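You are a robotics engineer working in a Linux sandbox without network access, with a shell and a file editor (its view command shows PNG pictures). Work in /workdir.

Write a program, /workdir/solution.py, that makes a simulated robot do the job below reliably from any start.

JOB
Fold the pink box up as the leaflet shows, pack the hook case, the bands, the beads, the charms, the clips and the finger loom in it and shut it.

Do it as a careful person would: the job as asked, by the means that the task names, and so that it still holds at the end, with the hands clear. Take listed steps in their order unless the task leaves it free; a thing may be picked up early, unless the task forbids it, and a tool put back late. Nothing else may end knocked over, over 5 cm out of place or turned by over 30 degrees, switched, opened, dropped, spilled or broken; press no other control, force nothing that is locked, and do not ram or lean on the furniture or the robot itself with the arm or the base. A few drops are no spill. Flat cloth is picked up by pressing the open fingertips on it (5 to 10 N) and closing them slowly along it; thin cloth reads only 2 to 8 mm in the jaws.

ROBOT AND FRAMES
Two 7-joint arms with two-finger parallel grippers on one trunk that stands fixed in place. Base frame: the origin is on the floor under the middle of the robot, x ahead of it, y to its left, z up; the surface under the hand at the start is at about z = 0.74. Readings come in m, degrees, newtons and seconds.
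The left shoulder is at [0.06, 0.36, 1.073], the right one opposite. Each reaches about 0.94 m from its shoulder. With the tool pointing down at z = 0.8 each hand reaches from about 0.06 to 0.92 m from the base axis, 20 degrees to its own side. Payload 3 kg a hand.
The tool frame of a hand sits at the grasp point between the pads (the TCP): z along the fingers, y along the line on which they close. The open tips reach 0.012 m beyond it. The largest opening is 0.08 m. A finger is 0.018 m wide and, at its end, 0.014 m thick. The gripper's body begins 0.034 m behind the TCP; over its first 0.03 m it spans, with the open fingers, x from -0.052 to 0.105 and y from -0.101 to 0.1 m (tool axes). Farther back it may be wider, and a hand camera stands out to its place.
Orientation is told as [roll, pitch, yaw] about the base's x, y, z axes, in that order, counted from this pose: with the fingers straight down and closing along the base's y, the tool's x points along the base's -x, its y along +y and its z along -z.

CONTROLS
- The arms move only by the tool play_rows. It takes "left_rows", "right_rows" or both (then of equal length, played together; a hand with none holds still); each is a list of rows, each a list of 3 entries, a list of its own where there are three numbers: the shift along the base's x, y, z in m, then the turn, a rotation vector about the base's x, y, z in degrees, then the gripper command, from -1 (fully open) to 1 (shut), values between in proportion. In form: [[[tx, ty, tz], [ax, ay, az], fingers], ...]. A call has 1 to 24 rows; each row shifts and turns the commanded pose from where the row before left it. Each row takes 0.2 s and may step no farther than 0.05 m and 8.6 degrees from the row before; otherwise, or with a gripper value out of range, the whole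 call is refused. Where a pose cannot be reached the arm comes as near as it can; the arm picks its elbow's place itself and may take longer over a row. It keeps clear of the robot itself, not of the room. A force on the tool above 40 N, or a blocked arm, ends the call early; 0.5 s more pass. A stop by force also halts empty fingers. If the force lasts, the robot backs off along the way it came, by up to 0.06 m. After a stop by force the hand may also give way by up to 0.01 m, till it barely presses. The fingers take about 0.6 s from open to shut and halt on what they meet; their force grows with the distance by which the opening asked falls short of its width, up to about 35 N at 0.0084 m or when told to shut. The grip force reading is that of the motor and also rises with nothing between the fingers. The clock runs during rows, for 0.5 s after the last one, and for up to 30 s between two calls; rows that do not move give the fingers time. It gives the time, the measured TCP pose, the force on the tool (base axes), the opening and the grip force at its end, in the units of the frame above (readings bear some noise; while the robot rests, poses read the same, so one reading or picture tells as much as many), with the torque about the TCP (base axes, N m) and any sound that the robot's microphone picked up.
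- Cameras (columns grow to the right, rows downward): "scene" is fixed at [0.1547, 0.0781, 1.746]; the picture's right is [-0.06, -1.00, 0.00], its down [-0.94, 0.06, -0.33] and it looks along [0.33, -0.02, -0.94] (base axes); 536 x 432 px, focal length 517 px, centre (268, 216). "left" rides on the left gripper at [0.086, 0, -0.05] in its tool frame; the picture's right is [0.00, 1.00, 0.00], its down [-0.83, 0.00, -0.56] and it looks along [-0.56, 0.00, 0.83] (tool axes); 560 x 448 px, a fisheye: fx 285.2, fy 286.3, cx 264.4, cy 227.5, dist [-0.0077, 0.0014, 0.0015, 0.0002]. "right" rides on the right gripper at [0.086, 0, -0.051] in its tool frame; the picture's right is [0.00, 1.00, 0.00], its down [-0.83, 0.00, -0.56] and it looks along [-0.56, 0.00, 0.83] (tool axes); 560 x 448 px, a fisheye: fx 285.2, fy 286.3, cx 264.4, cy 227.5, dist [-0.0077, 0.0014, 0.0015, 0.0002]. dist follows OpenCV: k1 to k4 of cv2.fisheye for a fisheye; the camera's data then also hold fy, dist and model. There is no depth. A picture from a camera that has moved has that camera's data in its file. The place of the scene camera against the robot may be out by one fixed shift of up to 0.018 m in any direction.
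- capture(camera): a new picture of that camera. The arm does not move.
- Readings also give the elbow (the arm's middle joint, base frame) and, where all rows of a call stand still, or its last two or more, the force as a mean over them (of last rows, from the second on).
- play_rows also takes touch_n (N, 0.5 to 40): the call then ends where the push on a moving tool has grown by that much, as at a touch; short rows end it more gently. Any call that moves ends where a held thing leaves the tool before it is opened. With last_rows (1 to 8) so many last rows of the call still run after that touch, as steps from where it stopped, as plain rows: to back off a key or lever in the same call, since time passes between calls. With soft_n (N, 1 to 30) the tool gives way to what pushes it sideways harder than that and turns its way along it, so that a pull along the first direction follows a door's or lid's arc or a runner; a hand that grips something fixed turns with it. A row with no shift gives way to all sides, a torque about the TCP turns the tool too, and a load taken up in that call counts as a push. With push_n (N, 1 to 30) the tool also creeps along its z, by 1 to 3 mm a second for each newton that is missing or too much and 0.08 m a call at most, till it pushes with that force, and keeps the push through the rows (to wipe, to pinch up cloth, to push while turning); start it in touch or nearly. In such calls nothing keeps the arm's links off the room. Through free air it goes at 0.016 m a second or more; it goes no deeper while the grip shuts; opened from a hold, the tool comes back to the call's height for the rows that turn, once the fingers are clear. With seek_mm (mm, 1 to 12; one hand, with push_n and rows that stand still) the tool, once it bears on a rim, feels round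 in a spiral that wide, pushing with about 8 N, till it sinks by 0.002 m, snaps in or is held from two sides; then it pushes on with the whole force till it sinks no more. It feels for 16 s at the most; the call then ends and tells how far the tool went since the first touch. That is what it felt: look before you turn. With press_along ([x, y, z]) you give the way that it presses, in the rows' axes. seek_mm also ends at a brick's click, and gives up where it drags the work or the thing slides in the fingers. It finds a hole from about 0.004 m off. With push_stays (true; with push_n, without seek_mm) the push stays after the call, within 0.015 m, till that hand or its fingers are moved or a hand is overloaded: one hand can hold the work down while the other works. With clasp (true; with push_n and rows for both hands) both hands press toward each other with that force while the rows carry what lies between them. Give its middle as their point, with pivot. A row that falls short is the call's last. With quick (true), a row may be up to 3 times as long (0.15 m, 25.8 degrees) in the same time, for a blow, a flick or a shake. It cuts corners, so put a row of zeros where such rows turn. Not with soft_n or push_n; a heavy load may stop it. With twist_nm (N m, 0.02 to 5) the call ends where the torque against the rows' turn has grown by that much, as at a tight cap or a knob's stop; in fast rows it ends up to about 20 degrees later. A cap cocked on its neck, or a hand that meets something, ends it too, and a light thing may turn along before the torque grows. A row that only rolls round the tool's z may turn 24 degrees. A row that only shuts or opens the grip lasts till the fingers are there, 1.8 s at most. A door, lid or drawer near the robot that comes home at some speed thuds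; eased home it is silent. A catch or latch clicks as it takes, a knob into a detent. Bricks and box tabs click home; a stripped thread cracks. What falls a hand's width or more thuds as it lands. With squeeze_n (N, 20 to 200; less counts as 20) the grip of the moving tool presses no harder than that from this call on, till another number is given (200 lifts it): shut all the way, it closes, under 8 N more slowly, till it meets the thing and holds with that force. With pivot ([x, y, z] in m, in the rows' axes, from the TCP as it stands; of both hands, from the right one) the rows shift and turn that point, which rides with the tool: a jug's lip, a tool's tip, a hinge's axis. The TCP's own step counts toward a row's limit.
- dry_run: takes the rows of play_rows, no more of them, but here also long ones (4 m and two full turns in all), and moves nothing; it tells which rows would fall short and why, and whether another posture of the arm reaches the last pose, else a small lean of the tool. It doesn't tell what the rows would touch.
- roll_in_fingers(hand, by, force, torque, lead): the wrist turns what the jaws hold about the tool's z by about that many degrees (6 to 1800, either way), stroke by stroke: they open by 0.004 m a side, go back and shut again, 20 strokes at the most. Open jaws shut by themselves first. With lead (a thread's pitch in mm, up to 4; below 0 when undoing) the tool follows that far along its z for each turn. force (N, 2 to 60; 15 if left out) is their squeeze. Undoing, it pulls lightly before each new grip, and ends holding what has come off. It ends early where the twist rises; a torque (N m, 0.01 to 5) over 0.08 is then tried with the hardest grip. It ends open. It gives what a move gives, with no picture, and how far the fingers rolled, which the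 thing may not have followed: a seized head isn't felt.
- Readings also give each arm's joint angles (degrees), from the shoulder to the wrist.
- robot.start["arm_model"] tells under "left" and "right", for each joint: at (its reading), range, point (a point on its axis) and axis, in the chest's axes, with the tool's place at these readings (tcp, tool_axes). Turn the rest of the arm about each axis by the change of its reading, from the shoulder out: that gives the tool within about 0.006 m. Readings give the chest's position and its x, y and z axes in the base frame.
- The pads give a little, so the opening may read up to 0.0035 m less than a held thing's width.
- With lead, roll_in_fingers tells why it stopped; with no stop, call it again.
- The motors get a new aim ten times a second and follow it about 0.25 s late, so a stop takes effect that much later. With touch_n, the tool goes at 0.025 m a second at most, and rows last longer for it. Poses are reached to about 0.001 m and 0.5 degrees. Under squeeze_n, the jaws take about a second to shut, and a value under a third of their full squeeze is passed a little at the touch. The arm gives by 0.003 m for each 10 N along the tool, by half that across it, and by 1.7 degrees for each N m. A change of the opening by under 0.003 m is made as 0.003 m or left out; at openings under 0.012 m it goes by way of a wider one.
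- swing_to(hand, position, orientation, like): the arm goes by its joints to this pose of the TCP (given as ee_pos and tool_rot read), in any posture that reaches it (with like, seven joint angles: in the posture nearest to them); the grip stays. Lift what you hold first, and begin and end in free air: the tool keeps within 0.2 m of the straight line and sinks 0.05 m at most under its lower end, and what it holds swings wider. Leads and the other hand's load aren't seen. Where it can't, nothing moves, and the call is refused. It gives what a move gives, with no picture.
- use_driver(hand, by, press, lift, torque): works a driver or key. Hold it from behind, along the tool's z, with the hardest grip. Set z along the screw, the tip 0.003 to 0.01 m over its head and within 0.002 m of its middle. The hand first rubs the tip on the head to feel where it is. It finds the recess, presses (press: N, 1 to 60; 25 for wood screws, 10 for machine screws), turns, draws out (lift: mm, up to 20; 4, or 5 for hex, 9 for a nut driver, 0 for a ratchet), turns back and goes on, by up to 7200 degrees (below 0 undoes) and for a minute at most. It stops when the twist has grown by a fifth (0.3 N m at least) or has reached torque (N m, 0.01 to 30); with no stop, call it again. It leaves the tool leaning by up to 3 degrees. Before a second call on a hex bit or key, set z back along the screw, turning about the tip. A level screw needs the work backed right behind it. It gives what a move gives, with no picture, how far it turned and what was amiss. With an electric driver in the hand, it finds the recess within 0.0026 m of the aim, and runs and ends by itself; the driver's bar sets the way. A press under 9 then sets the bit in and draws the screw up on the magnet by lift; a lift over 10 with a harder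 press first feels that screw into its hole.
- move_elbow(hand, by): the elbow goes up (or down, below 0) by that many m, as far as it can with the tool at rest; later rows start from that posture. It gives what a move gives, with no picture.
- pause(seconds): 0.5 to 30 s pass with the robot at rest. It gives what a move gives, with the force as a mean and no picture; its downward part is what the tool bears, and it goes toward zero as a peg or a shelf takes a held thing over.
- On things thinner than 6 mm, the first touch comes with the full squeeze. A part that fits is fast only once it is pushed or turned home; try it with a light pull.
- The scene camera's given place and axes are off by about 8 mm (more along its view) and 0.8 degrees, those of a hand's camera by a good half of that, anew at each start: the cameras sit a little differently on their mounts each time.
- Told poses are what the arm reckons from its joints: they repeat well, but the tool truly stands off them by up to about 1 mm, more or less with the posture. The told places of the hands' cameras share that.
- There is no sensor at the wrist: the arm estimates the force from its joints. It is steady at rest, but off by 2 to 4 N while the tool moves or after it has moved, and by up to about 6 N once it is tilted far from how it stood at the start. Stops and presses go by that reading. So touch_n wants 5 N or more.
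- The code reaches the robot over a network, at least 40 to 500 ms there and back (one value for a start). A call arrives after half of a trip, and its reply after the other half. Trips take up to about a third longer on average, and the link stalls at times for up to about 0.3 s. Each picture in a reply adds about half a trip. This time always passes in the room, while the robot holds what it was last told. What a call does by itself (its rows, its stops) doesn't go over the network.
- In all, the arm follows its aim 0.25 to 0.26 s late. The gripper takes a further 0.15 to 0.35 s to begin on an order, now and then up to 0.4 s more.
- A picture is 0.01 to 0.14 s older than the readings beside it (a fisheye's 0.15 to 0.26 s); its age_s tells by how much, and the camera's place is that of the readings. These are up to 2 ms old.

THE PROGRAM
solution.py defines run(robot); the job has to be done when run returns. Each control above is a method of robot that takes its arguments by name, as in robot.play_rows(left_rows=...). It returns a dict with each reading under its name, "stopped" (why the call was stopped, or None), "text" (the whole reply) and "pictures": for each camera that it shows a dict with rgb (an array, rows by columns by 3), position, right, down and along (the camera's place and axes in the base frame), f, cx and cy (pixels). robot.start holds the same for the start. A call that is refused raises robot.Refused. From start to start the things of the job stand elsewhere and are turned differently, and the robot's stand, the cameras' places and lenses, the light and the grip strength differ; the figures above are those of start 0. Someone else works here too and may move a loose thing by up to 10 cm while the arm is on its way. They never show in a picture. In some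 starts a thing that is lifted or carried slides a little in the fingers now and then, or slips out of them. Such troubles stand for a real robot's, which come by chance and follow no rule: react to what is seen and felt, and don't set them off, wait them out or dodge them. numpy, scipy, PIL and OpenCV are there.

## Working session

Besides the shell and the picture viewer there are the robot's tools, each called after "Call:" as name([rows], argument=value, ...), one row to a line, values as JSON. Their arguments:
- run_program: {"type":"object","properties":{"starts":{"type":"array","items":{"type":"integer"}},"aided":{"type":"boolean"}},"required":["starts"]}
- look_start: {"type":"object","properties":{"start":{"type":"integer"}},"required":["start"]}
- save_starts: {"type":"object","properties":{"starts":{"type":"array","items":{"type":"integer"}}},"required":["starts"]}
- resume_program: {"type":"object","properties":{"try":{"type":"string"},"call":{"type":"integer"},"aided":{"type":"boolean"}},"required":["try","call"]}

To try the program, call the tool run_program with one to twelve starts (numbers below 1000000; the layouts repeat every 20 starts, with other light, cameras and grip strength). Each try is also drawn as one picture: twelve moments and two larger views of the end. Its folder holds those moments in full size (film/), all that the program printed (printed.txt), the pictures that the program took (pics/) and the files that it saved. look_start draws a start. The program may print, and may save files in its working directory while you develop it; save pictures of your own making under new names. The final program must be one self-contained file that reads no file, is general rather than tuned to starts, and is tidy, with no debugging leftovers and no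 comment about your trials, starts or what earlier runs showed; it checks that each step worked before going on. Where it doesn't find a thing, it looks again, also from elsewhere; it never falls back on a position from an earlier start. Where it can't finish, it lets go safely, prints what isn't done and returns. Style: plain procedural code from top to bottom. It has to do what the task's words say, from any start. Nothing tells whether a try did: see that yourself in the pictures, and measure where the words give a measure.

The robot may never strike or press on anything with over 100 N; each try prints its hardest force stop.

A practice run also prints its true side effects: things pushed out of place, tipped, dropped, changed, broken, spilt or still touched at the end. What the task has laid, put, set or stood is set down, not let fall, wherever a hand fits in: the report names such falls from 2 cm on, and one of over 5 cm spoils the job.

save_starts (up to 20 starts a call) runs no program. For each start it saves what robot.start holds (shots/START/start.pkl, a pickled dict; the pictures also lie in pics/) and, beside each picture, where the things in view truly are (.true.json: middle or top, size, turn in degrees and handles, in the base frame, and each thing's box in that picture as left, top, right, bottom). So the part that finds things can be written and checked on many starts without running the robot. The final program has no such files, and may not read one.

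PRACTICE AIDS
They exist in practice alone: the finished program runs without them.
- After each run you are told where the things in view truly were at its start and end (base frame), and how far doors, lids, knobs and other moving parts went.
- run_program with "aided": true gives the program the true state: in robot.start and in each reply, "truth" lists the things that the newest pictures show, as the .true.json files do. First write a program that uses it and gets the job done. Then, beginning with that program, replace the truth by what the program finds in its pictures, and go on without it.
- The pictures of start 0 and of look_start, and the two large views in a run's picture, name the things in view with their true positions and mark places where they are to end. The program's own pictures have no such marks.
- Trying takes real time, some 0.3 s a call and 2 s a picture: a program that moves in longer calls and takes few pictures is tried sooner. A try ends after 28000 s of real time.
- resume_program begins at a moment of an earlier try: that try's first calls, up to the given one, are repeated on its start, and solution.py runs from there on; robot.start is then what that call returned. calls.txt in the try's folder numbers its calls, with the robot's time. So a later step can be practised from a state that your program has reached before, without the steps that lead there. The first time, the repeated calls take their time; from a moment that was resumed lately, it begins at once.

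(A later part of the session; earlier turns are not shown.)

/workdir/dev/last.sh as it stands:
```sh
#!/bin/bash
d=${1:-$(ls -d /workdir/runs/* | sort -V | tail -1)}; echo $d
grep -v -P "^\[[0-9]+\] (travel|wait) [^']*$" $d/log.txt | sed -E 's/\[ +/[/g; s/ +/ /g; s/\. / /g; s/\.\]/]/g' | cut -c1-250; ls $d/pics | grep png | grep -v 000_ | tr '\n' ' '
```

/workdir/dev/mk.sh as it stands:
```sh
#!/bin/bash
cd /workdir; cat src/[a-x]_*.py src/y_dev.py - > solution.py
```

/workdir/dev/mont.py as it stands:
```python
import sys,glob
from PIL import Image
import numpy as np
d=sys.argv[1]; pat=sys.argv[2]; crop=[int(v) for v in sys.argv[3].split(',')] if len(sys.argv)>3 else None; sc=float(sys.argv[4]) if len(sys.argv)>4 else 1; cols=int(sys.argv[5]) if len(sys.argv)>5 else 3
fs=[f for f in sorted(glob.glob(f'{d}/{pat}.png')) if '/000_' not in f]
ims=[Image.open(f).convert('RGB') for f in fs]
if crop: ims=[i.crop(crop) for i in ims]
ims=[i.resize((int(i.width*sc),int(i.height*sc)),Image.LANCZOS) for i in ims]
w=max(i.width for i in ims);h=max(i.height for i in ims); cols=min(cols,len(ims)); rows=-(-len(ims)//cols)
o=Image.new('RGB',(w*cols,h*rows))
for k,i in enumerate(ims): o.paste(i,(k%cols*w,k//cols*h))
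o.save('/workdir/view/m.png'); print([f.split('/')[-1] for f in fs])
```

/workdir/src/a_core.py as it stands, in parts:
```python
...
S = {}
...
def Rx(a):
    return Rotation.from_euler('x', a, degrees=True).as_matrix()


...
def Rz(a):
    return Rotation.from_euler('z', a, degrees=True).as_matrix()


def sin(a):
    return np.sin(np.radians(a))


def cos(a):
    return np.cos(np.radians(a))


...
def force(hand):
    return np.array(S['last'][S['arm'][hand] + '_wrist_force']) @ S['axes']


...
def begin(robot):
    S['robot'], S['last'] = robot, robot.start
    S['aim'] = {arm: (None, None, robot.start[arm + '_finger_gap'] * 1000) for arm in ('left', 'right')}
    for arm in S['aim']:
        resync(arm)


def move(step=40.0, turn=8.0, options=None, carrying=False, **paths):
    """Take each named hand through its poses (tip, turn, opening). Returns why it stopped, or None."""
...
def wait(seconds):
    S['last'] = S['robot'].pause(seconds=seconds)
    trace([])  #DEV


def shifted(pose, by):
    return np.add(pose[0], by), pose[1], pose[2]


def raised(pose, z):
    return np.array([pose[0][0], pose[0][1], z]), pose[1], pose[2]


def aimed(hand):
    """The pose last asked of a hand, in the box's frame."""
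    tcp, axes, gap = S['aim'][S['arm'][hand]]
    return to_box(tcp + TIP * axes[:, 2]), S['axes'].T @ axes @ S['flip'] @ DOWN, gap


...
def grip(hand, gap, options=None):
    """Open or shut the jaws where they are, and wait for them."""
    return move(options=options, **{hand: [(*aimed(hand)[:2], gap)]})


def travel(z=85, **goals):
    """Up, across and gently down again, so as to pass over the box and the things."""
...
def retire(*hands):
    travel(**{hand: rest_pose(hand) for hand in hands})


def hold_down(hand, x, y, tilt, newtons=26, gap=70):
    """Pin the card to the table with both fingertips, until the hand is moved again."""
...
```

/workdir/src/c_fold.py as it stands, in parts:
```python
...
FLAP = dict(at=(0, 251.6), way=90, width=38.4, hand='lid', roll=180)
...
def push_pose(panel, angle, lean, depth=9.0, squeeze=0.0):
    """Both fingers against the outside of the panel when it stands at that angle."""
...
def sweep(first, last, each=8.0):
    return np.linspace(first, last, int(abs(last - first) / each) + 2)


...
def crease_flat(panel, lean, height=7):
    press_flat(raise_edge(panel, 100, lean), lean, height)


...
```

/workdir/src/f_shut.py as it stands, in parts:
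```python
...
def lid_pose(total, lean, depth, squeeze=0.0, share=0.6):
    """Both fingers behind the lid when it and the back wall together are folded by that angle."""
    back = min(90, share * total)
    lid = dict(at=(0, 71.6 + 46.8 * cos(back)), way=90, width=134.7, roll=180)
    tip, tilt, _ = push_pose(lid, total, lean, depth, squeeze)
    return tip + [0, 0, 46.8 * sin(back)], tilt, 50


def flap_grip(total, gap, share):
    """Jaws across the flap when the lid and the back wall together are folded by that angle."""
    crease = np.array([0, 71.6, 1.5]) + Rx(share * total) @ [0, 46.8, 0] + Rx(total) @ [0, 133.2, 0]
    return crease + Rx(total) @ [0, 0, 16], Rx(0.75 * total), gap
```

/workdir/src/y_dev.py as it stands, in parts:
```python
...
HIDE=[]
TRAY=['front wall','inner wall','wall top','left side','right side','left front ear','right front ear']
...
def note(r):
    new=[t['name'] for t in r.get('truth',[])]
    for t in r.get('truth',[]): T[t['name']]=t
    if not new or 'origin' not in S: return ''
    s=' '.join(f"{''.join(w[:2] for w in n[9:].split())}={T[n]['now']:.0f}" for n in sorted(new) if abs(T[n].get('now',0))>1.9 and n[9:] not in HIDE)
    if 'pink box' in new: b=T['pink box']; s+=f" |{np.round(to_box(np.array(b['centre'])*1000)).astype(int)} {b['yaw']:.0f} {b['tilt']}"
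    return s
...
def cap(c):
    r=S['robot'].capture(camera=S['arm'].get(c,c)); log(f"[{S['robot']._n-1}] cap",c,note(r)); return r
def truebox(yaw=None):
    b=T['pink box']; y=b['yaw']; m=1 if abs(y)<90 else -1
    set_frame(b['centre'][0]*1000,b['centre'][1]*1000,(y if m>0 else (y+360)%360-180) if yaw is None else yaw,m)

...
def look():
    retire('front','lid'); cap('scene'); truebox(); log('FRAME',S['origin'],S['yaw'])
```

Call:
resume_program(try="053_start0", call=223, aided=true)

```text
start 0: the program ran to its end; ended at 597 s after 45 calls; force stops 0; side effects: none; picture: runs/054_start0/film.png
truly, at the start (base frame, m): pink box middle [0.547, -0.035, 0.741], turned -3.0 degrees; hook case middle [0.468, -0.328, 0.748], turned 177.0 degrees; pink box inside top [0.547, -0.034, 0.743], turned -3.0 degrees; bands middle [0.43, 0.358, 0.75], turned -51.0 degrees; beads middle [0.73, 0.337, 0.75], turned 147.0 degrees; charms middle [0.5, 0.336, 0.75], turned 171.0 degrees; clips middle [0.497, -0.255, 0.748], turned -115.0 degrees; finger loom middle [0.58, -0.271, 0.751], turned -18.0 degrees; pink box wall top middle [0.54, -0.157, 0.741], turned to -0.0 degrees (shut 90.0, open 0.0); pink box inner wall middle [0.538, -0.184, 0.741], turned to 0.0 degrees (shut 90.0, open 0.0); pink box front wall middle [0.541, -0.13, 0.741], turned to -0.0 degrees (shut 90.0, open 0.0); pink box lid flap middle [0.563, 0.235, 0.741], turned to 0.0 degrees (shut 90.0, open 0.0); pink box left front ear middle [0.436, -0.126, 0.741], turned to -0.0 degrees (shut 90.0, open 0.0); pink box right front ear middle [0.646, -0.139, 0.741], turned to -0.0 degrees (shut 90.0, open 0.0); pink box lid middle [0.558, 0.15, 0.741], turned to 0.0 degrees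 (shut 90.0, open 0.0); pink box left side middle [0.442, -0.029, 0.741], turned to -0.0 degrees (shut 90.0, open 0.0)
truly, at the end (base frame, m): pink box middle [0.548, -0.108, 0.741], turned -3.0 degrees; hook case middle [0.558, -0.057, 0.751], turned 177.0 degrees; pink box inside top [0.548, -0.106, 0.743], turned -3.0 degrees; bands middle [0.499, -0.138, 0.753], turned -48.0 degrees; beads middle [0.547, -0.139, 0.753], turned 150.0 degrees; charms middle [0.597, -0.143, 0.753], turned 169.0 degrees; clips middle [0.509, -0.089, 0.751], turned -80.0 degrees; finger loom middle [0.585, -0.089, 0.754], turned -2.0 degrees; pink box lid flap middle [0.561, 0.163, 0.742], turned to 0.1 degrees (shut 90.0, open 0.0); pink box wall top middle [0.544, -0.176, 0.789], turned to 87.6 degrees (shut 90.0, open 0.0); pink box front wall middle [0.544, -0.179, 0.765], turned to 89.4 degrees (shut 90.0, open 0.0); pink box inner wall middle [0.544, -0.172, 0.766], turned to 91.5 degrees (shut 90.0, open 0.0); pink box right front ear middle [0.597, -0.179, 0.765], turned to 89.6 degrees (shut 90.0, open 0.0); pink box left lid wing middle [0.481, 0.084, 0.759], turned to 92.3 degrees (shut 90.0, open 0.0); pink box lid middle [0.557, 0.077, 0.742], turned to 0.0 degrees (shut 90.0, open 0.0); pink box right lid wing middle [0.634, 0.077, 0.759], turned to 90.1 degrees (shut 90.0, open 0.0)
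truly, parts that move: pink box wall top turns from 90 (shut) to 0 (open) degrees: -0 at the start, -0 to 98.1 on the way, 87.6 at the end; pink box inner wall turns from 90 (shut) to 0 (open) degrees: 0 at the start, 0 to 108.7 on the way, 91.5 at the end; pink box front wall turns from 90 (shut) to 0 (open) degrees: -0 at the start, -0 to 90.6 on the way, 89.4 at the end; pink box lid flap turns from 90 (shut) to 0 (open) degrees: 0 at the start, 0 to 0.2 on the way, 0.1 at the end; pink box left front ear turns from 90 (shut) to 0 (open) degrees: -0 at the start, -0 to 93.6 on the way, 89.6 at the end; pink box right front ear turns from 90 (shut) to 0 (open) degrees: -0 at the start, -0 to 93.6 on the way, 89.6 at the end; pink box lid turns from 90 (shut) to 0 (open) degrees: 0 at the start, -0.1 to 0.4 on the way, 0 at the end; pink box left side turns from 90 (shut) to 0 (open) degrees: -0 at the start, -0 to 89.2 on the way, 89.1 at the end
```

```bash
cd /workdir; dev/last.sh
```

```text
/workdir/runs/054_start0
[3] f[0.5 -72.7 47.4] F[0 -2 16] g60 lebaea=94 |[0 0 1] -3 0
[6] press_flat l[0.1 224.3 7.4] F[0 2 4] g20 riliwi=90 |[0 1 1] -3 0
[8] press_flat l[-0.1 267.1 28.4] F[-1 0 -2] g20 leliwi=92 |[0 1 1] -3 0
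[11] grip l[-0.2 251.9 17.5] F[0 1 -1] g0 leliwi=92 |[0 1 1] -3 0
[12] l[0.3 217.5 95.6] F[0 0 0] g0 leliwi=92 riliwi=90 |[1 1 1] -3 0
[13] l[-0.3 236.4 66.2] F[1 -1 0] g0 leliwi=92 |[1 1 1] -3 0
[14] grip l[0.2 236.6 66.1] F[0 -1 -1] g50 riliwi=90 |[1 1 1] -3 0
[15] l[-0.4 225.3 104.3] F[1 0 -2] g50 |[1 1 1] -3 0
[16] cap scene |[1 1 1] -3 0
[19] l[0.3 242 14.1] F[1 1 -1] g50 riliwi=90 |[1 1 1] -3 0
[20] l[-0.4 220.4 49.8] F[0 1 -2] g50 leliwi=92 |[1 1 1] -3 0
[21] l[0.3 195.1 85.4] F[0 2 -3] g50 leliwi=92 riliwi=90 |[1 1 1] -3 0
[22] l[-0 129.1 135.5] F[0 2 -1] g50 ribaea=91 |[1 1 1] -3 0
[23] l[-0.4 48.1 141.8] F[1 3 0] g50 lebaea=94 |[1 1 1] -3 0
[24] l[-0.7 15 123.6] F[1 2 0] g50 lebaea=94 |[1 1 1] -3 0
[25] l[-0.5 -9.1 96.4] F[1 2 0] g50 lebaea=94 |[1 1 1] -3 0
[26] cap scene lebaea=94 |[1 1 1] -3 0
[27] cap front lebaea=94 ribaea=91 |[1 1 1] -3 0
[28] l[-0.4 -13.5 88 ] F[0 2 0] g50 lebaea=94 ribaea=91 |[1 1 1] -3 0
[29] l[-0.5 -16.7 80 ] F[0 2 0] g50 lebaea=94 ribaea=91 |[1 1 1] -3 0
[30] cap front lebaea=94 ribaea=91 |[1 1 1] -3 0
[31] l[-0.8 -19.1 72.4] F[1 2 0] g50 lebaea=94 ribaea=91 |[1 1 1] -3 0
[32] l[-0.4 -21.8 65.1] F[2 1 1] g50 lebaea=94 ribaea=91 |[1 1 1] -3 0
[33] cap front lebaea=94 ribaea=91 |[1 1 1] -3 0
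[34] l[-0.8 -22.5 58.9] F[1 1 2] g50 lebaea=94 ribaea=91 |[1 1 1] -3 0
[35] l[-0.4 -23.3 52.8] F[1 0 1] g50 lebaea=94 ribaea=91 |[1 1 1] -3 0
[36] l[-0.5 -24.5 48.4] F[0 0 1] g50 lebaea=94 ribaea=91 |[1 1 1] -3 0
[37] cap front lebaea=94 ribaea=91 |[1 1 1] -3 0
[39] l[0.1 -23.7 63.8] F[1 0 0] g50 lebaea=94 ribaea=91 |[1 1 1] -3 0
[40] l[-0 -3.8 103.9] F[0 0 -2] g50 lebaea=94 ribaea=91 |[1 1 1] -3 0
[41] cap front lebaea=94 ribaea=91 |[1 1 1] -3 0
[42] f[-0.3 -132.2 71.1] F[1 -1 0] g60 lebaea=94 ribaea=91 |[1 1 1] -3 0
[43] cap front lebaea=94 ribaea=91 |[1 1 1] -3 0
[45] cap scene leliwi=92 riliwi=90 |[1 1 1] -3 0
271_scene.png 288_scene.png 298_scene.png 299_right.png 302_right.png 305_right.png 309_right.png 313_right.png 315_right.png 317_scene.png 
```

```bash
cd /workdir; python dev/mont.py runs/054_start0/film '0[0-3]*' ; ls runs/054_start0/film; cat runs/054_start0/log.txt | sed -n 1,10p | cut -c1-200; python dev/mont.py runs/054_start0/pics '2[78][18]_scene' 180,100,440,300 2.2 2
```

```text
['00_222s.png', '01_247s.png', '02_280s.png', '03_312s.png']
00_222s.png
01_247s.png
02_280s.png
03_312s.png
04_346s.png
05_388s.png
06_410s.png
07_457s.png
08_509s.png
09_538s.png
10_570s.png
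11_597s.png
[1] travel f[  0.4 -71.8  77.5] F[ 0 -3  0] g60  lebaea=94 |[0 0 1] -3 0
[2] travel f[  0.4 -72.7  57.5] F[ 3 -1  1] g60  lebaea=94 |[0 0 1] -3 0
[3]  f[  0.5 -72.7  47.4] F[ 0 -2 16] g60  lebaea=94 |[0 0 1] -3 0
[4] travel l[  0.4 269.7  47.5] F[1 2 0] g20   |[0 1 1] -3 0
[5] travel l[  0.2 269.6  27.2] F[1 1 0] g20  riliwi=90 |[0 1 1] -3 0
[6] press_flat l[  0.1 224.3   7.4] F[0 2 4] g20  riliwi=90 |[0 1 1] -3 0
[7] wait  riliwi=90 |[0 1 1] -3 0
[8] press_flat l[ -0.1 267.1  28.4] F[-1  0 -2] g20  leliwi=92 |[0 1 1] -3 0
[9] travel l[ -0.4 252.   37. ] F[2 2 0] g44  leliwi=92 |[0 1 1] -3 0
[10] travel l[ -0.3 251.8  17.4] F[ 0  0 -1] g44  leliwi=92 |[0 1 1] -3 0
['271_scene.png', '288_scene.png']
```

View /workdir/view/m.png

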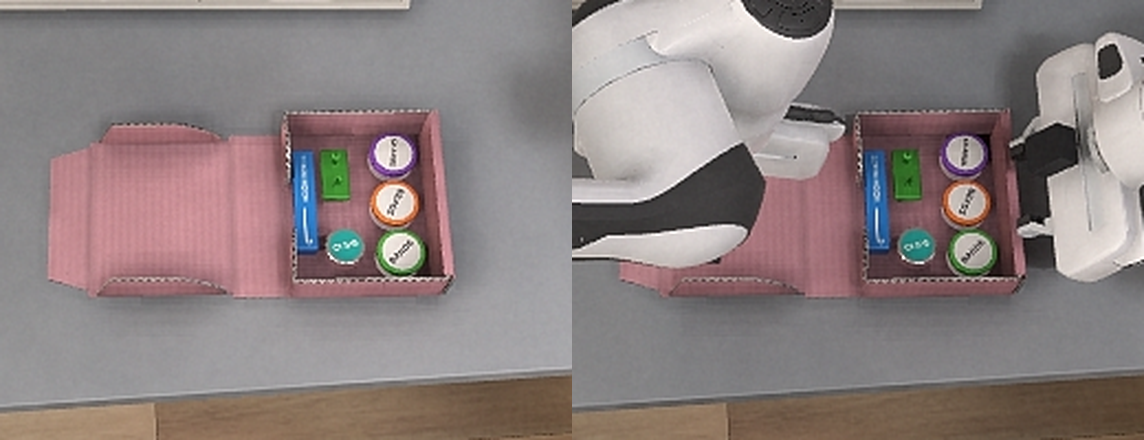

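```bash
cd /workdir; dev/mk.sh <<'E'
def run(robot):
    HIDE.extend(TRAY+['left back ear','right back ear'])
    begin(robot); note(robot.start); truebox()
    for a in ('left','right'): S['aim'][a]=S['aim'][a][:2]+(0,)
    hold_down('front',0,145,Rx(18)@Rz(90),28); crease_flat(FLAP,28,0); look()
    if T['pink box lid flap']['now']<85: return
    p=(np.array([0,-73,58.]),Rx(35)@Rz(90),60)
    travel(front=p)
    move(step=3,front=[raised(p,42)])
    travel(lid=flap_grip(0,44,0))
    grip('lid',0,dict(squeeze_n=20))
    move(step=14,lid=[flap_grip(t,0,0.3) for t in sweep(0,56)]+[flap_grip(t,0,np.interp(t,[22,56],[0,0.3])) for t in sweep(56,22)])
    grip('lid',50)
    move(step=20,lid=[shifted(aimed('lid'),Rx(16)@[0,0,40])])
    cap('scene')
    travel(z=120,lid=shifted(lid_pose(20,25,30,0,0),[0,35,0]))
    move(step=10,lid=[lid_pose(20,25,30,0,0)])
    for a,b in ((22,35),(35,50),(50,80),(80,110),(110,130),(130,150)):
        move(step=10,lid=[lid_pose(t,30,30,3,np.interp(t,[22,60,110],[0,0.55,0.8])) for t in sweep(a,b)])
    cap('scene'); cap('front')
    for t in (156,162,167,172,176,180,183):
        if move(step=6,lid=[lid_pose(t,30,30,2)]): break
        if t in (162,172): cap('front')
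    cap('front'); wait(6)
    move(step=3,lid=[shifted(aimed('lid'),[0,0,15])])
    move(step=8,lid=[shifted(aimed('lid'),[0,20,40])])
    cap('front')
    move(front=[shifted(aimed('front'),[0,-60,30])])
    cap('front')
    retire('lid','front'); cap('scene')
E
```

```text
(no output)
```

Call:
resume_program(try="053_start0", call=223, aided=true)

```text
start 0: the program ran to its end; ended at 619 s after 55 calls; force stops 1, the hardest at 42 N; side effects: none; picture: runs/055_start0/film.png
truly, at the start (base frame, m): pink box middle [0.547, -0.035, 0.741], turned -3.0 degrees; hook case middle [0.468, -0.328, 0.748], turned 177.0 degrees; pink box inside top [0.547, -0.034, 0.743], turned -3.0 degrees; bands middle [0.43, 0.358, 0.75], turned -51.0 degrees; beads middle [0.73, 0.337, 0.75], turned 147.0 degrees; charms middle [0.5, 0.336, 0.75], turned 171.0 degrees; clips middle [0.497, -0.255, 0.748], turned -115.0 degrees; finger loom middle [0.58, -0.271, 0.751], turned -18.0 degrees; pink box wall top middle [0.54, -0.157, 0.741], turned to -0.0 degrees (shut 90.0, open 0.0); pink box inner wall middle [0.538, -0.184, 0.741], turned to 0.0 degrees (shut 90.0, open 0.0); pink box front wall middle [0.541, -0.13, 0.741], turned to -0.0 degrees (shut 90.0, open 0.0); pink box lid flap middle [0.563, 0.235, 0.741], turned to 0.0 degrees (shut 90.0, open 0.0); pink box left front ear middle [0.436, -0.126, 0.741], turned to -0.0 degrees (shut 90.0, open 0.0); pink box right front ear middle [0.646, -0.139, 0.741], turned to -0.0 degrees (shut 90.0, open 0.0); pink box lid middle [0.558, 0.15, 0.741], turned to 0.0 degrees (shut 90.0, open 0.0); pink box left side middle [0.442, -0.029, 0.741], turned to -0.0 degrees (shut 90.0, open 0.0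)
truly, at the end (base frame, m): pink box middle [0.549, -0.11, 0.741], turned -3.0 degrees; hook case middle [0.559, -0.062, 0.751], turned 180.0 degrees; pink box inside top [0.549, -0.109, 0.743], turned -3.0 degrees; bands middle [0.5, -0.141, 0.753], turned -48.0 degrees; beads middle [0.548, -0.142, 0.753], turned 150.0 degrees; charms middle [0.598, -0.146, 0.753], turned 168.0 degrees; clips middle [0.51, -0.092, 0.751], turned -80.0 degrees; finger loom middle [0.586, -0.092, 0.754], turned -3.0 degrees; pink box wall top middle [0.545, -0.179, 0.788], turned to 94.9 degrees (shut 90.0, open 0.0); pink box front wall middle [0.545, -0.182, 0.765], turned to 89.4 degrees (shut 90.0, open 0.0); pink box inner wall middle [0.545, -0.175, 0.765], turned to 84.2 degrees (shut 90.0, open 0.0); pink box right front ear middle [0.597, -0.181, 0.765], turned to 89.6 degrees (shut 90.0, open 0.0); pink box left side middle [0.467, -0.106, 0.765], turned to 90.5 degrees (shut 90.0, open 0.0); pink box right side middle [0.63, -0.115, 0.765], turned to 89.8 degrees (shut 90.0, open 0.0); pink box lid middle [0.554, -0.009, 0.844], turned to 40.5 degrees (shut 90.0, open 0.0); pink box lid flap middle [0.553, -0.029, 0.909], turned to 93.4 degrees (shut 90.0, open 0.0)
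truly, parts that move: pink box wall top turns from 90 (shut) to 0 (open) degrees: -0 at the start, -0 to 94.9 on the way, 94.9 at the end; pink box inner wall turns from 90 (shut) to 0 (open) degrees: 0 at the start, 0 to 91.6 on the way, 84.2 at the end; pink box front wall turns from 90 (shut) to 0 (open) degrees: -0 at the start, -0 to 90.5 on the way, 89.4 at the end; pink box lid flap turns from 90 (shut) to 0 (open) degrees: 0 at the start, 0 to 172 on the way, 93.4 at the end; pink box left front ear turns from 90 (shut) to 0 (open) degrees: -0 at the start, -0 to -0 on the way, -0 at the end; pink box right front ear turns from 90 (shut) to 0 (open) degrees: -0 at the start, -0 to 90.8 on the way, 89.6 at the end; pink box lid turns from 90 (shut) to 0 (open) degrees: 0 at the start, 0 to 75.6 on the way, 40.5 at the end; pink box left side turns from 90 (shut) to 0 (open) degrees: -0 at the start, -0 to 90.5 on the way, 90.5 at the end
```

```bash
cd /workdir; dev/last.sh | grep -v -E "catch_edge|hold_down"
```

```text
/workdir/runs/055_start0
[12] raise_edge l[-0.1 256.5 28.3] F[0 4 0] g20 leliwi=92 lifl=97 riliwi=90 |[1 -1 2] -3 0
[13] press_flat l[0.4 224.7 9.6] F[-2 8 10] g20 leliwi=92 lifl=172 riliwi=90 |[1 -1 1] -3 0
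[15] press_flat l[0.2 266.7 28.5] F[2 -1 0] g20 leliwi=92 lifl=99 riliwi=90 |[1 -1 1] -3 0
[17] cap scene leliwi=92 lifl=99 riliwi=90 |[1 -1 2] -3 0
FRAME [548 -110 740] -3.0
[20] f[-0.2 -72.1 48.3] F[0 -3 16] g60 |[0 0 2] -3 0
[23] grip l[0 252 17.8] F[2 2 1] g3 leliwi=92 lifl=90 riliwi=90 |[0 0 1] -3 0
[24] l[0.1 218.6 95.6] F[3 3 0] g3 leliwi=92 li=35 lifl=81 riliwi=90 |[0 0 1] -3 0
[25] l[-0.3 237 66.9] F[1 4 0] g3 leliwi=92 li=22 lifl=85 riliwi=90 |[0 0 1] -3 0
[26] grip l[-0.7 237 67.1] F[1 0 -1] g50 leliwi=92 li=16 lifl=85 riliwi=90 |[0 0 1] -3 0
[27] l[-0.1 225.2 104.8] F[1 2 -3] g50 leliwi=92 li=16 lifl=85 riliwi=90 |[0 0 1] -3 0
[28] cap scene leliwi=92 li=16 lifl=85 riliwi=90 |[0 0 1] -3 0
[31] l[0.5 243.2 15 ] F[0 6 1] g50 leliwi=92 li=18 lifl=87 riliwi=90 |[0 0 1] -3 0
[32] l[0.3 221 49.7] F[1 1 0] g50 leliwi=92 li=29 lifl=90 riliwi=90 |[0 0 1] -3 0
[33] l[0.5 194.9 86.2] F[1 1 -1] g50 leliwi=92 li=40 lifl=90 riliwi=90 |[0 0 2] -3 1
[34] l[0.4 128.7 136.1] F[1 3 -1] g50 leliwi=92 li=50 lifl=90 riliwi=90 |[0 0 2] -3 1
[35] l[-1 48.4 141.8] F[0 1 0] g50 leliwi=92 li=52 lifl=90 riliwi=90 |[0 0 2] -3 0
[36] l[-0.4 14.8 125.3] F[-1 3 4] g50 leliwi=92 li=59 lifl=90 riliwi=90 |[0 0 1] -3 0
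[37] l[-0.2 -8.9 96.8] F[1 1 1] g50 leliwi=92 li=66 lifl=90 riliwi=90 |[0 0 1] -3 0
[38] cap scene leliwi=92 li=66 lifl=90 riliwi=90 |[0 0 1] -3 0
[39] cap front leliwi=92 li=66 lifl=90 riliwi=90 |[0 0 1] -3 0
[40] l[0.1 -13.2 88.7] F[-1 1 2] g50 leliwi=92 li=71 lifl=90 riliwi=90 |[0 0 1] -3 0
[41] l[-0 -17 80.2] F[1 1 2] g50 leliwi=92 li=76 lifl=91 riliwi=90 |[0 0 1] -3 0
[42] cap front leliwi=92 li=76 lifl=91 riliwi=90 |[0 0 1] -3 0
[43] l[0.1 -19.5 80.1] F[0 4 15] g50 leliwi=92 li=72 lifl=94 riliwi=90 |[0 0 1] -3 0
[44] l[0 -19.9 79.6] F[-4 10 30] g50 leliwi=92 li=72 lifl=94 riliwi=90 |[0 0 1] -3 0
[45] cap front leliwi=92 li=72 lifl=94 riliwi=90 |[0 0 1] -3 0
[46] l[0.5 -19.9 80.1] F[1 0 4] g50 ['stopped in row 2 (left hand): the force on the tool passed its limit at 42 N (the readings are from after the stop); the commanded pose is now the measured one'] leliwi=92 li=72 lifl=93 riliwi=90 |[1 0 1] -3 0
[47] cap front leliwi=92 li=72 lifl=93 riliwi=90 |[1 0 1] -3 0
[49] l[1.2 -20.5 93.9] F[0 2 -1] g50 leliwi=92 li=64 lifl=93 riliwi=90 |[1 0 1] -3 0
[50] l[0.3 -0.7 134.3] F[0 0 -3] g50 leliwi=92 li=56 lifl=93 riliwi=90 |[1 0 1] -3 0
[51] cap front leliwi=92 li=56 lifl=93 riliwi=90 |[1 0 1] -3 0
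[52] f[1.1 -133.3 76.7] F[1 -2 -1] g60 leliwi=92 li=56 lifl=93 riliwi=90 |[1 0 1] -3 0
[53] cap front leliwi=92 li=56 lifl=93 riliwi=90 |[1 0 1] -3 0
[55] cap scene li=40 lifl=93 |[1 0 1] -3 0
272_scene.png 290_scene.png 301_scene.png 311_scene.png 312_right.png 315_right.png 318_right.png 320_right.png 324_right.png 326_right.png 328_scene.png 
```

```bash
cd /workdir; cat > src/f_shut.py <<'E'


# ---------------------------------------------------------------- shutting

def lid_pose(back, total, lean=30, depth=30.0, squeeze=2.0):
    """Both fingers behind the lid when the back wall and the lid stand at these angles to the table."""
    lid = dict(at=(0, 71.6 + 46.8 * cos(back)), way=90, width=134.7, roll=180)
    tip, tilt, _ = push_pose(lid, total, lean, depth, squeeze)
    return tip + [0, 0, 46.8 * sin(back)], tilt, 50


def flap_grip(back, total, gap):
    """Jaws across the flap when the back wall and the lid stand at these angles to the table."""
    crease = np.array([0, 71.6, 1.5]) + Rx(back) @ [0, 46.8, 0] + Rx(total) @ [0, 133.2, 0]
    return crease + Rx(total + 9) @ [0, 0, 18], Rx(total + 9), gap
E
dev/mk.sh <<'E'
def run(robot):
    HIDE.extend(TRAY+['left back ear','right back ear'])
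    begin(robot); note(robot.start); truebox()
    for a in ('left','right'): S['aim'][a]=S['aim'][a][:2]+(0,)
    hold_down('front',0,145,Rx(18)@Rz(90),28); crease_flat(FLAP,28,0); look()
    if T['pink box lid flap']['now']<85: return
    p=(np.array([0,-73,58.]),Rx(35)@Rz(90),60)
    travel(front=p)
    move(step=3,front=[raised(p,42)])
    travel(lid=flap_grip(0,0,36))
    grip('lid',0,dict(squeeze_n=20))
    move(step=14,lid=[flap_grip(.25*t,t,0) for t in sweep(0,50)])
    move(step=14,lid=[flap_grip(np.interp(t,[20,50],[3,12.5]),t,0) for t in sweep(50,20)])
    grip('lid',40)
    move(step=20,lid=[shifted(aimed('lid'),Rx(29)@[0,0,40])])
    travel(z=120,lid=shifted(lid_pose(3,18,25,30,0),[0,35,0]))
    move(step=10,lid=[lid_pose(3,18,25,30,0)])
    for a,b in ((20,50),(50,80),(80,110),(110,130),(130,150)):
        move(step=10,lid=[lid_pose(np.interp(t,[20,60,110,150],[3,20,55,78]),t) for t in sweep(a,b)])
    for b,t in ((79,156),(80,162),(82,166),(90,168),(91,172),(91,176),(91,180),(91,183)):
        if move(step=6,lid=[lid_pose(b,t)]): break
        if t in (162,172): cap('front')
    cap('front'); wait(6)
    move(step=3,lid=[shifted(aimed('lid'),[0,0,15])])
    move(step=8,lid=[shifted(aimed('lid'),[0,20,40])])
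    cap('front')
    move(front=[shifted(aimed('front'),[0,-60,30])])
    cap('front')
    retire('lid','front'); cap('scene')
E
```

```text
(no output)
```

Call:
resume_program(try="053_start0", call=223, aided=true)

```text
start 0: the program ran to its end; ended at 617 s after 54 calls; force stops 1, the hardest at 40 N; side effects: none; picture: runs/056_start0/film.png
truly, at the start (base frame, m): pink box middle [0.547, -0.035, 0.741], turned -3.0 degrees; hook case middle [0.468, -0.328, 0.748], turned 177.0 degrees; pink box inside top [0.547, -0.034, 0.743], turned -3.0 degrees; bands middle [0.43, 0.358, 0.75], turned -51.0 degrees; beads middle [0.73, 0.337, 0.75], turned 147.0 degrees; charms middle [0.5, 0.336, 0.75], turned 171.0 degrees; clips middle [0.497, -0.255, 0.748], turned -115.0 degrees; finger loom middle [0.58, -0.271, 0.751], turned -18.0 degrees; pink box wall top middle [0.54, -0.157, 0.741], turned to -0.0 degrees (shut 90.0, open 0.0); pink box inner wall middle [0.538, -0.184, 0.741], turned to 0.0 degrees (shut 90.0, open 0.0); pink box front wall middle [0.541, -0.13, 0.741], turned to -0.0 degrees (shut 90.0, open 0.0); pink box lid flap middle [0.563, 0.235, 0.741], turned to 0.0 degrees (shut 90.0, open 0.0); pink box left front ear middle [0.436, -0.126, 0.741], turned to -0.0 degrees (shut 90.0, open 0.0); pink box right front ear middle [0.646, -0.139, 0.741], turned to -0.0 degrees (shut 90.0, open 0.0); pink box lid middle [0.558, 0.15, 0.741], turned to 0.0 degrees (shut 90.0, open 0.0); pink box left side middle [0.442, -0.029, 0.741], turned to -0.0 degrees (shut 90.0, open 0.0)
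truly, at the end (base frame, m): pink box middle [0.548, -0.117, 0.741], turned -3.0 degrees; hook case middle [0.559, -0.098, 0.751], turned 171.0 degrees; pink box inside top [0.548, -0.115, 0.743], turned -3.0 degrees; bands middle [0.495, -0.155, 0.753], turned -49.0 degrees; beads middle [0.546, -0.153, 0.753], turned 147.0 degrees; charms middle [0.595, -0.161, 0.753], turned 167.0 degrees; clips middle [0.509, -0.119, 0.751], turned -88.0 degrees; finger loom middle [0.585, -0.125, 0.754], turned -9.0 degrees; pink box wall top middle [0.544, -0.185, 0.789], turned to 86.9 degrees (shut 90.0, open 0.0); pink box front wall middle [0.544, -0.189, 0.765], turned to 89.4 degrees (shut 90.0, open 0.0); pink box inner wall middle [0.544, -0.182, 0.766], turned to 92.2 degrees (shut 90.0, open 0.0); pink box right front ear middle [0.596, -0.188, 0.765], turned to 89.6 degrees (shut 90.0, open 0.0); pink box left side middle [0.467, -0.112, 0.765], turned to 91.3 degrees (shut 90.0, open 0.0); pink box right side middle [0.63, -0.122, 0.765], turned to 90.0 degrees (shut 90.0, open 0.0); pink box lid flap middle [0.552, -0.051, 0.894], turned to 98.9 degrees (shut 90.0, open 0.0); pink box lid middle [0.554, -0.021, 0.835], turned to 64.1 degrees (shut 90.0, open 0.0)
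truly, parts that move: pink box wall top turns from 90 (shut) to 0 (open) degrees: -0 at the start, -0 to 87.6 on the way, 86.9 at the end; pink box inner wall turns from 90 (shut) to 0 (open) degrees: 0 at the start, 0 to 92.7 on the way, 92.2 at the end; pink box front wall turns from 90 (shut) to 0 (open) degrees: -0 at the start, -0 to 90.6 on the way, 89.4 at the end; pink box lid flap turns from 90 (shut) to 0 (open) degrees: 0 at the start, 0 to 172 on the way, 98.9 at the end; pink box left front ear turns from 90 (shut) to 0 (open) degrees: -0 at the start, -0 to -0 on the way, -0 at the end; pink box right front ear turns from 90 (shut) to 0 (open) degrees: -0 at the start, -0 to 90.9 on the way, 89.6 at the end; pink box lid turns from 90 (shut) to 0 (open) degrees: 0 at the start, 0 to 106.7 on the way, 64.1 at the end; pink box left side turns from 90 (shut) to 0 (open) degrees: -0 at the start, -0 to 91.3 on the way, 91.3 at the end
```

```bash
cd /workdir; dev/last.sh | grep -v -E "catch_edge|hold_down"
```

```text
/workdir/runs/056_start0
[12] raise_edge l[0.2 255.8 28.8] F[1 5 0] g20 leliwi=92 lifl=99 riliwi=90 |[0 -1 2] -3 0
[13] press_flat l[0.4 224.2 9.9] F[-1 7 9] g20 leliwi=92 lifl=172 riliwi=90 |[0 -1 2] -3 0
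[15] press_flat l[-0.2 266.4 28.6] F[2 -1 0] g20 leliwi=92 lifl=99 riliwi=90 |[0 0 2] -3 0
[17] cap scene leliwi=92 lifl=99 riliwi=90 |[0 -1 2] -3 0
FRAME [547 -110 740] -3.0
[20] f[-0.6 -71.5 48.1] F[0 -4 17] g60 |[0 1 1] -3 0
[23] grip l[0.9 249 20.3] F[1 2 1] g3 leliwi=92 lifl=99 riliwi=90 |[0 1 1] -3 0
[24] l[0.2 188.8 123.1] F[1 2 -1] g3 leliwi=92 li=34 lifl=100 riliwi=90 |[0 1 2] -3 0
[25] l[0.5 234.8 66 ] F[1 0 -1] g3 leliwi=92 li=18 lifl=99 riliwi=90 |[0 1 1] -3 0
[26] grip l[0.2 234.8 66.1] F[0 0 -1] g40 leliwi=92 li=11 lifl=99 riliwi=90 |[0 1 2] -3 0
[27] l[1.3 215.5 101 ] F[1 1 -1] g40 leliwi=92 li=11 lifl=99 riliwi=90 |[0 1 1] -3 0
[30] l[2.5 249 14.1] F[0 18 3] g50 leliwi=92 li=12 lifl=99 riliwi=90 |[1 -3 1] -3 0
[31] l[1.7 234.7 35.2] F[1 2 -1] g50 ['stopped in row 5 (right hand): the force on the tool passed its limit at 40 N (the readings are from after the stop); the commanded pose is now the measured one'] leliwi=92 li=20 lifl=99 riliwi=90 |[1 -6 1] -3 0
[32] l[0.4 138.4 126 ] F[2 3 -1] g50 leliwi=92 li=64 lifl=99 riliwi=90 |[1 -6 2] -3 1
[33] l[1.6 73.9 135.1] F[1 5 0] g50 leliwi=92 li=90 lifl=99 riliwi=90 |[2 -6 5] -3 3
[34] l[1.2 33.1 121.3] F[1 3 1] g50 leliwi=120 li=87 lifl=99 riliwi=113 |[2 -6 2] -3 0
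[35] l[1.3 -0 96.8] F[1 3 3] g50 leliwi=143 li=95 lifl=99 riliwi=132 |[2 -6 1] -3 0
[36] l[1.1 -4.7 90.1] F[0 2 3] g50 leliwi=149 li=99 lifl=99 riliwi=138 |[2 -6 1] -3 0
[37] l[1.5 -9.4 81.9] F[-2 2 5] g50 leliwi=157 li=103 lifl=99 riliwi=147 |[2 -6 1] -3 0
[38] cap front leliwi=157 li=103 lifl=99 riliwi=147 |[2 -6 1] -3 0
[39] l[1.3 -12.5 76.4] F[-1 4 5] g50 leliwi=163 li=105 lifl=99 riliwi=154 |[2 -6 1] -3 0
[40] l[1.8 -19.4 73.6] F[-1 5 3] g50 leliwi=166 li=104 lifl=99 riliwi=158 |[2 -6 1] -3 0
[41] l[1.5 -22.1 68.3] F[0 4 4] g50 leliwi=171 li=106 lifl=99 riliwi=166 |[2 -6 1] -3 0
[42] cap front leliwi=171 li=106 lifl=99 riliwi=166 |[2 -6 1] -3 0
[43] l[1.3 -23.4 66.2] F[-2 5 12] g50 leliwi=172 li=107 lifl=99 riliwi=169 |[2 -6 1] -3 0
[44] l[1.3 -24.3 65.1] F[-4 8 22] g50 leliwi=172 li=106 lifl=99 riliwi=169 |[2 -6 1] -3 0
[45] l[1.5 -25.4 64.1] F[-5 7 30] g50 leliwi=171 li=106 lifl=99 riliwi=170 |[2 -6 1] -3 0
[46] cap front leliwi=171 li=106 lifl=100 riliwi=170 |[2 -6 1] -3 0
[48] l[1.2 -25.7 65.9] F[1 3 3] g50 leliwi=168 li=104 lifl=99 riliwi=168 |[1 -6 1] -3 0
[49] l[1.2 -5.6 105.2] F[-1 2 -1] g50 leliwi=118 li=90 lifl=99 riliwi=131 |[1 -6 1] -3 0
[50] cap front leliwi=118 li=90 lifl=99 riliwi=131 |[1 -6 1] -3 0
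[51] f[0.8 -135.7 77.9] F[2 -3 -3] g60 leliwi=118 li=90 lifl=99 riliwi=130 |[2 -7 1] -3 0
[52] cap front leliwi=118 li=90 lifl=99 riliwi=130 |[1 -7 1] -3 0
[54] cap scene li=64 lifl=99 |[1 -7 1] -3 0
272_scene.png 290_scene.png 312_right.png 316_right.png 320_right.png 325_right.png 327_right.png 329_scene.png 
```

```bash
cd /workdir; grep -n " capture" runs/056_start0/calls.txt | tail -8 | tr '\n' ';'; dev/mk.sh <<'E'
def run(robot):
    HIDE.extend(TRAY)
    begin(robot); note(robot.start); truebox()
    for a in ('left','right'): S['aim'][a]=S['aim'][a][:2]+(0,)
    if T['pink box lid flap']['now']<85: return
    p=(np.array([0,-73,58.]),Rx(35)@Rz(90),60)
    travel(front=p)
    move(step=3,front=[raised(p,42)])
    travel(lid=flap_grip(0,0,36))
    grip('lid',0,dict(squeeze_n=20))
    for a,b in ((0,20),(20,40),(40,55)):
        move(step=14,lid=[flap_grip(.85*t,t,0) for t in sweep(a,b)])
    wait(2)
    move(step=14,lid=[flap_grip(.85*t,t,0) for t in sweep(55,30)])
    grip('lid',40)
    move(step=20,lid=[shifted(aimed('lid'),Rx(39)@[0,0,40])])
    cap('scene')
    travel(z=150,lid=shifted(lid_pose(20,22,25,30,0),[0,25,0]))
    move(step=10,lid=[lid_pose(20,22,25,30,0)])
    for a,b in ((22,50),(50,80),(80,110),(110,130),(130,150)):
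        move(step=10,lid=[lid_pose(min(.85*t,84),t) for t in sweep(a,b)])
    for b,t in ((84,156),(84,162),(84,166),(90,168),(91,172),(91,176),(91,180),(91,183)):
        if move(step=6,lid=[lid_pose(b,t)]): break
        if t in (162,172): cap('front')
    cap('front'); wait(6)
    move(step=3,lid=[shifted(aimed('lid'),[0,0,15])])
    move(step=8,lid=[shifted(aimed('lid'),[0,20,40])])
    cap('front')
    move(front=[shifted(aimed('front'),[0,-60,30])])
    cap('front')
    retire('lid','front'); cap('scene')
E
```

```text
223:223 508.8 s capture;240:240 547.6 s capture;261:261 592.8 s capture;265:265 596.7 s capture;269:269 600.5 s capture;273:273 611.4 s capture;275:275 613.0 s capture;277:277 617.1 s capture;
```

Call:
resume_program(try="056_start0", call=240, aided=true)

```text
start 0: the program ran to its end; ended at 623 s after 41 calls; force stops 0; side effects: none; picture: runs/057_start0/film.png
truly, at the start (base frame, m): pink box middle [0.547, -0.035, 0.741], turned -3.0 degrees; hook case middle [0.468, -0.328, 0.748], turned 177.0 degrees; pink box inside top [0.547, -0.034, 0.743], turned -3.0 degrees; bands middle [0.43, 0.358, 0.75], turned -51.0 degrees; beads middle [0.73, 0.337, 0.75], turned 147.0 degrees; charms middle [0.5, 0.336, 0.75], turned 171.0 degrees; clips middle [0.497, -0.255, 0.748], turned -115.0 degrees; finger loom middle [0.58, -0.271, 0.751], turned -18.0 degrees; pink box wall top middle [0.54, -0.157, 0.741], turned to -0.0 degrees (shut 90.0, open 0.0); pink box inner wall middle [0.538, -0.184, 0.741], turned to 0.0 degrees (shut 90.0, open 0.0); pink box front wall middle [0.541, -0.13, 0.741], turned to -0.0 degrees (shut 90.0, open 0.0); pink box lid flap middle [0.563, 0.235, 0.741], turned to 0.0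 degrees (shut 90.0, open 0.0); pink box left front ear middle [0.436, -0.126, 0.741], turned to -0.0 degrees (shut 90.0, open 0.0); pink box right front ear middle [0.646, -0.139, 0.741], turned to -0.0 degrees (shut 90.0, open 0.0); pink box lid middle [0.558, 0.15, 0.741], turned to 0.0 degrees (shut 90.0, open 0.0); pink box left side middle [0.442, -0.029, 0.741], turned to -0.0 degrees (shut 90.0, open 0.0)
truly, at the end (base frame, m): pink box middle [0.547, -0.111, 0.741], turned -3.0 degrees; hook case middle [0.558, -0.059, 0.751], turned 177.0 degrees; pink box inside top [0.547, -0.109, 0.743], turned -3.0 degrees; bands middle [0.498, -0.141, 0.753], turned -48.0 degrees; beads middle [0.547, -0.141, 0.753], turned 150.0 degrees; charms middle [0.596, -0.146, 0.753], turned 168.0 degrees; clips middle [0.509, -0.091, 0.751], turned -80.0 degrees; finger loom middle [0.585, -0.092, 0.754], turned -3.0 degrees; pink box wall top middle [0.543, -0.179, 0.789], turned to 87.5 degrees (shut 90.0, open 0.0); pink box front wall middle [0.543, -0.183, 0.765], turned to 89.4 degrees (shut 90.0, open 0.0); pink box inner wall middle [0.544, -0.175, 0.766], turned to 91.6 degrees (shut 90.0, open 0.0); pink box right front ear middle [0.596, -0.182, 0.765], turned to 89.6 degrees (shut 90.0, open 0.0); pink box lid flap middle [0.549, -0.069, 0.897], turned to 97.7 degrees (shut 90.0, open 0.0); pink box left side middle [0.466, -0.106, 0.765], turned to 89.7 degrees (shut 90.0, open 0.0); pink box right side middle [0.629, -0.115, 0.765], turned to 89.6 degrees (shut 90.0, open 0.0); pink box left lid wing middle [0.474, -0.045, 0.839], turned to 92.1 degrees (shut 90.0, open 0.0)
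truly, parts that move: pink box wall top turns from 90 (shut) to 0 (open) degrees: -0 at the start, -0 to 87.6 on the way, 87.5 at the end; pink box inner wall turns from 90 (shut) to 0 (open) degrees: 0 at the start, 0 to 91.7 on the way, 91.6 at the end; pink box front wall turns from 90 (shut) to 0 (open) degrees: -0 at the start, -0 to 90.6 on the way, 89.4 at the end; pink box lid flap turns from 90 (shut) to 0 (open) degrees: 0 at the start, 0 to 172 on the way, 97.7 at the end; pink box left front ear turns from 90 (shut) to 0 (open) degrees: -0 at the start, -0 to -0 on the way, -0 at the end; pink box right front ear turns from 90 (shut) to 0 (open) degrees: -0 at the start, -0 to 90.9 on the way, 89.6 at the end; pink box lid turns from 90 (shut) to 0 (open) degrees: 0 at the start, -0.8 to 92.6 on the way, 64.7 at the end; pink box left side turns from 90 (shut) to 0 (open) degrees: -0 at the start, -0 to 89.7 on the way, 89.7 at the end
```

```bash
cd /workdir; dev/last.sh | grep -v -E "catch_edge|hold_down"
```

```text
/workdir/runs/057_start0
[3] f[-0.2 -72.7 47.5] F[-1 -4 15] g60 lebaea=94 ribaea=91 |[0 1 1] -3 0
[6] grip l[0.3 249.3 19.4] F[2 2 -1] g3 leliwi=92 lifl=99 riliwi=90 |[0 1 1] -3 0
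[7] l[-0.1 233.1 76 ] F[1 3 -3] g3 leliwi=92 li=10 lifl=98 riliwi=90 |[0 1 2] -3 0
[8] l[-0.3 199.6 125.2] F[2 3 -1] g3 leliwi=92 li=14 lifl=98 riliwi=90 |[0 1 2] -3 1
[9] l[-0 164.6 152.1] F[2 4 -1] g3 leliwi=92 li=14 lifl=98 riliwi=90 |[0 1 2] -3 0
[11] l[-0.1 217.7 102.7] F[1 2 -1] g3 leliwi=92 li=4 lifl=100 riliwi=90 |[0 1 1] -3 0
[12] grip l[0.3 217.8 102.3] F[-1 1 -1] g40 leliwi=92 lifl=99 riliwi=90 |[0 1 1] -3 0
[13] l[-0.4 193.2 133.3] F[1 2 -1] g40 lifl=99 |[0 1 1] -3 0
[14] cap scene lifl=99 |[0 1 1] -3 0
[17] l[0.4 241.3 36.3] F[1 13 2] g50 leliwi=92 lifl=99 riliwi=90 |[0 -3 1] -3 0
[18] l[0 187.1 104.3] F[2 6 3] g50 leliwi=92 li=41 lifl=99 riliwi=90 |[0 -4 1] -3 0
[19] l[-0.8 117.4 142.7] F[0 4 -1] g50 leliwi=92 li=37 lifl=99 riliwi=90 |[0 -2 1] -3 0
[20] l[-0.6 50.3 142 ] F[0 2 -1] g50 leliwi=92 li=37 lifl=99 riliwi=90 |[0 -2 1] -3 0
[21] l[-0.9 18.2 124.2] F[1 3 0] g50 leliwi=92 li=38 lifl=99 riliwi=90 |[0 -2 1] -3 0
[22] l[-0.5 -5.3 97 ] F[0 1 2] g50 leliwi=92 li=58 lifl=99 riliwi=90 |[0 -2 1] -3 0
[23] l[-0.5 -9.7 89.2] F[1 1 2] g50 leliwi=92 li=64 lifl=99 riliwi=90 |[0 -2 1] -3 0
[24] l[-0.9 -13.1 80.5] F[1 0 2] g50 leliwi=92 li=70 lifl=99 riliwi=90 |[0 -2 1] -3 0
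[25] cap front leliwi=92 li=70 lifl=99 riliwi=90 |[0 -2 1] -3 0
[26] l[-1.1 -15.1 74.5] F[1 1 2] g50 leliwi=92 li=75 lifl=99 riliwi=90 |[0 -1 1] -3 0
[27] l[-0.9 -21.1 71.7] F[1 2 0] g50 leliwi=92 li=78 lifl=99 riliwi=90 |[0 -1 1] -3 0
[28] l[-0.9 -23.3 65.8] F[0 0 1] g50 leliwi=92 li=82 lifl=99 riliwi=90 |[0 -1 1] -3 0
[29] cap front leliwi=92 li=82 lifl=99 riliwi=90 |[0 -1 1] -3 0
[30] l[-1.2 -24.8 60.2] F[1 1 1] g50 leliwi=92 li=86 lifl=99 riliwi=90 |[0 -1 1] -3 0
[31] l[-0.9 -25.7 54 ] F[3 2 1] g50 leliwi=92 li=90 lifl=99 riliwi=90 |[0 -1 1] -3 0
[32] l[-0.8 -25.9 49.8] F[2 0 3] g50 leliwi=92 li=92 lifl=98 riliwi=90 |[0 -1 1] -3 0
[33] cap front leliwi=92 li=92 lifl=98 riliwi=90 |[0 -1 1] -3 0
[35] l[-0.8 -25.9 64.3] F[2 1 -1] g50 leliwi=92 li=86 lifl=98 riliwi=90 |[0 -1 1] -3 0
[36] l[-0.9 -6.8 103.9] F[1 0 0] g50 leliwi=92 li=65 lifl=98 riliwi=90 |[0 -1 1] -3 0
[37] cap front leliwi=92 li=65 lifl=98 riliwi=90 |[0 -1 1] -3 0
[38] f[-1.3 -132.8 71.6] F[3 0 0] g60 leliwi=92 li=65 lifl=98 riliwi=90 |[0 -1 1] -3 0
[39] cap front leliwi=92 li=65 lifl=98 riliwi=90 |[0 -1 1] -3 0
[41] cap scene leliwi=92 lifl=98 |[0 -1 1] -3 0
291_scene.png 305_scene.png 316_right.png 320_right.png 324_right.png 329_right.png 331_right.png 333_scene.png 
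```

```bash
cd /workdir; sed -i 's/def flap_grip(back, total, gap):/def flap_grip(back, total, gap, flap=99):/; s/Rx(total + 9)/Rx(total + flap - 90)/g' src/f_shut.py; dev/mk.sh <<'E'
def run(robot):
    HIDE.extend(TRAY+['left back ear','right back ear'])
    begin(robot); note(robot.start); truebox()
    for a in ('left','right'): S['aim'][a]=S['aim'][a][:2]+(0,)
    if T['pink box lid flap']['now']<85: return
    p=(np.array([0,-73,58.]),Rx(35)@Rz(90),60)
    travel(front=p)
    move(step=3,front=[raised(p,42)])
    travel(lid=flap_grip(0,0,36,90))
    grip('lid',0,dict(squeeze_n=20))
    for a,b in ((0,40),(40,70)):
        move(step=14,lid=[flap_grip(.9*t,t,0,82) for t in sweep(a,b)])
    wait(2.5)
    move(step=10,lid=[flap_grip(.9*t,t,0,82) for t in sweep(70,36)])
    grip('lid',40)
    move(step=20,lid=[shifted(aimed('lid'),Rx(28)@[0,0,40])])
    travel(z=170,lid=shifted(lid_pose(26,28,30,30,0),[0,25,0]))
    move(step=10,lid=[lid_pose(26,28,30,30,0)])
    for a,b in ((28,50),(50,80),(80,110),(110,130),(130,150)):
        move(step=10,lid=[lid_pose(min(.85*t,80),t) for t in sweep(a,b)])
    for b,t in ((80,156),(80,162),(82,166),(90,168),(92,172),(93,176),(93,180),(93,183),(93,187),(93,191),(93,195)):
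        if move(step=6,lid=[lid_pose(b,t)]) or force('lid')[2]>15: break
    cap('front'); wait(6)
    move(step=3,lid=[shifted(aimed('lid'),[0,0,25])])
    move(step=8,lid=[shifted(aimed('lid'),[0,20,40])])
    cap('front')
    retire('lid','front'); cap('scene')
E
```

```text
(no output)
```

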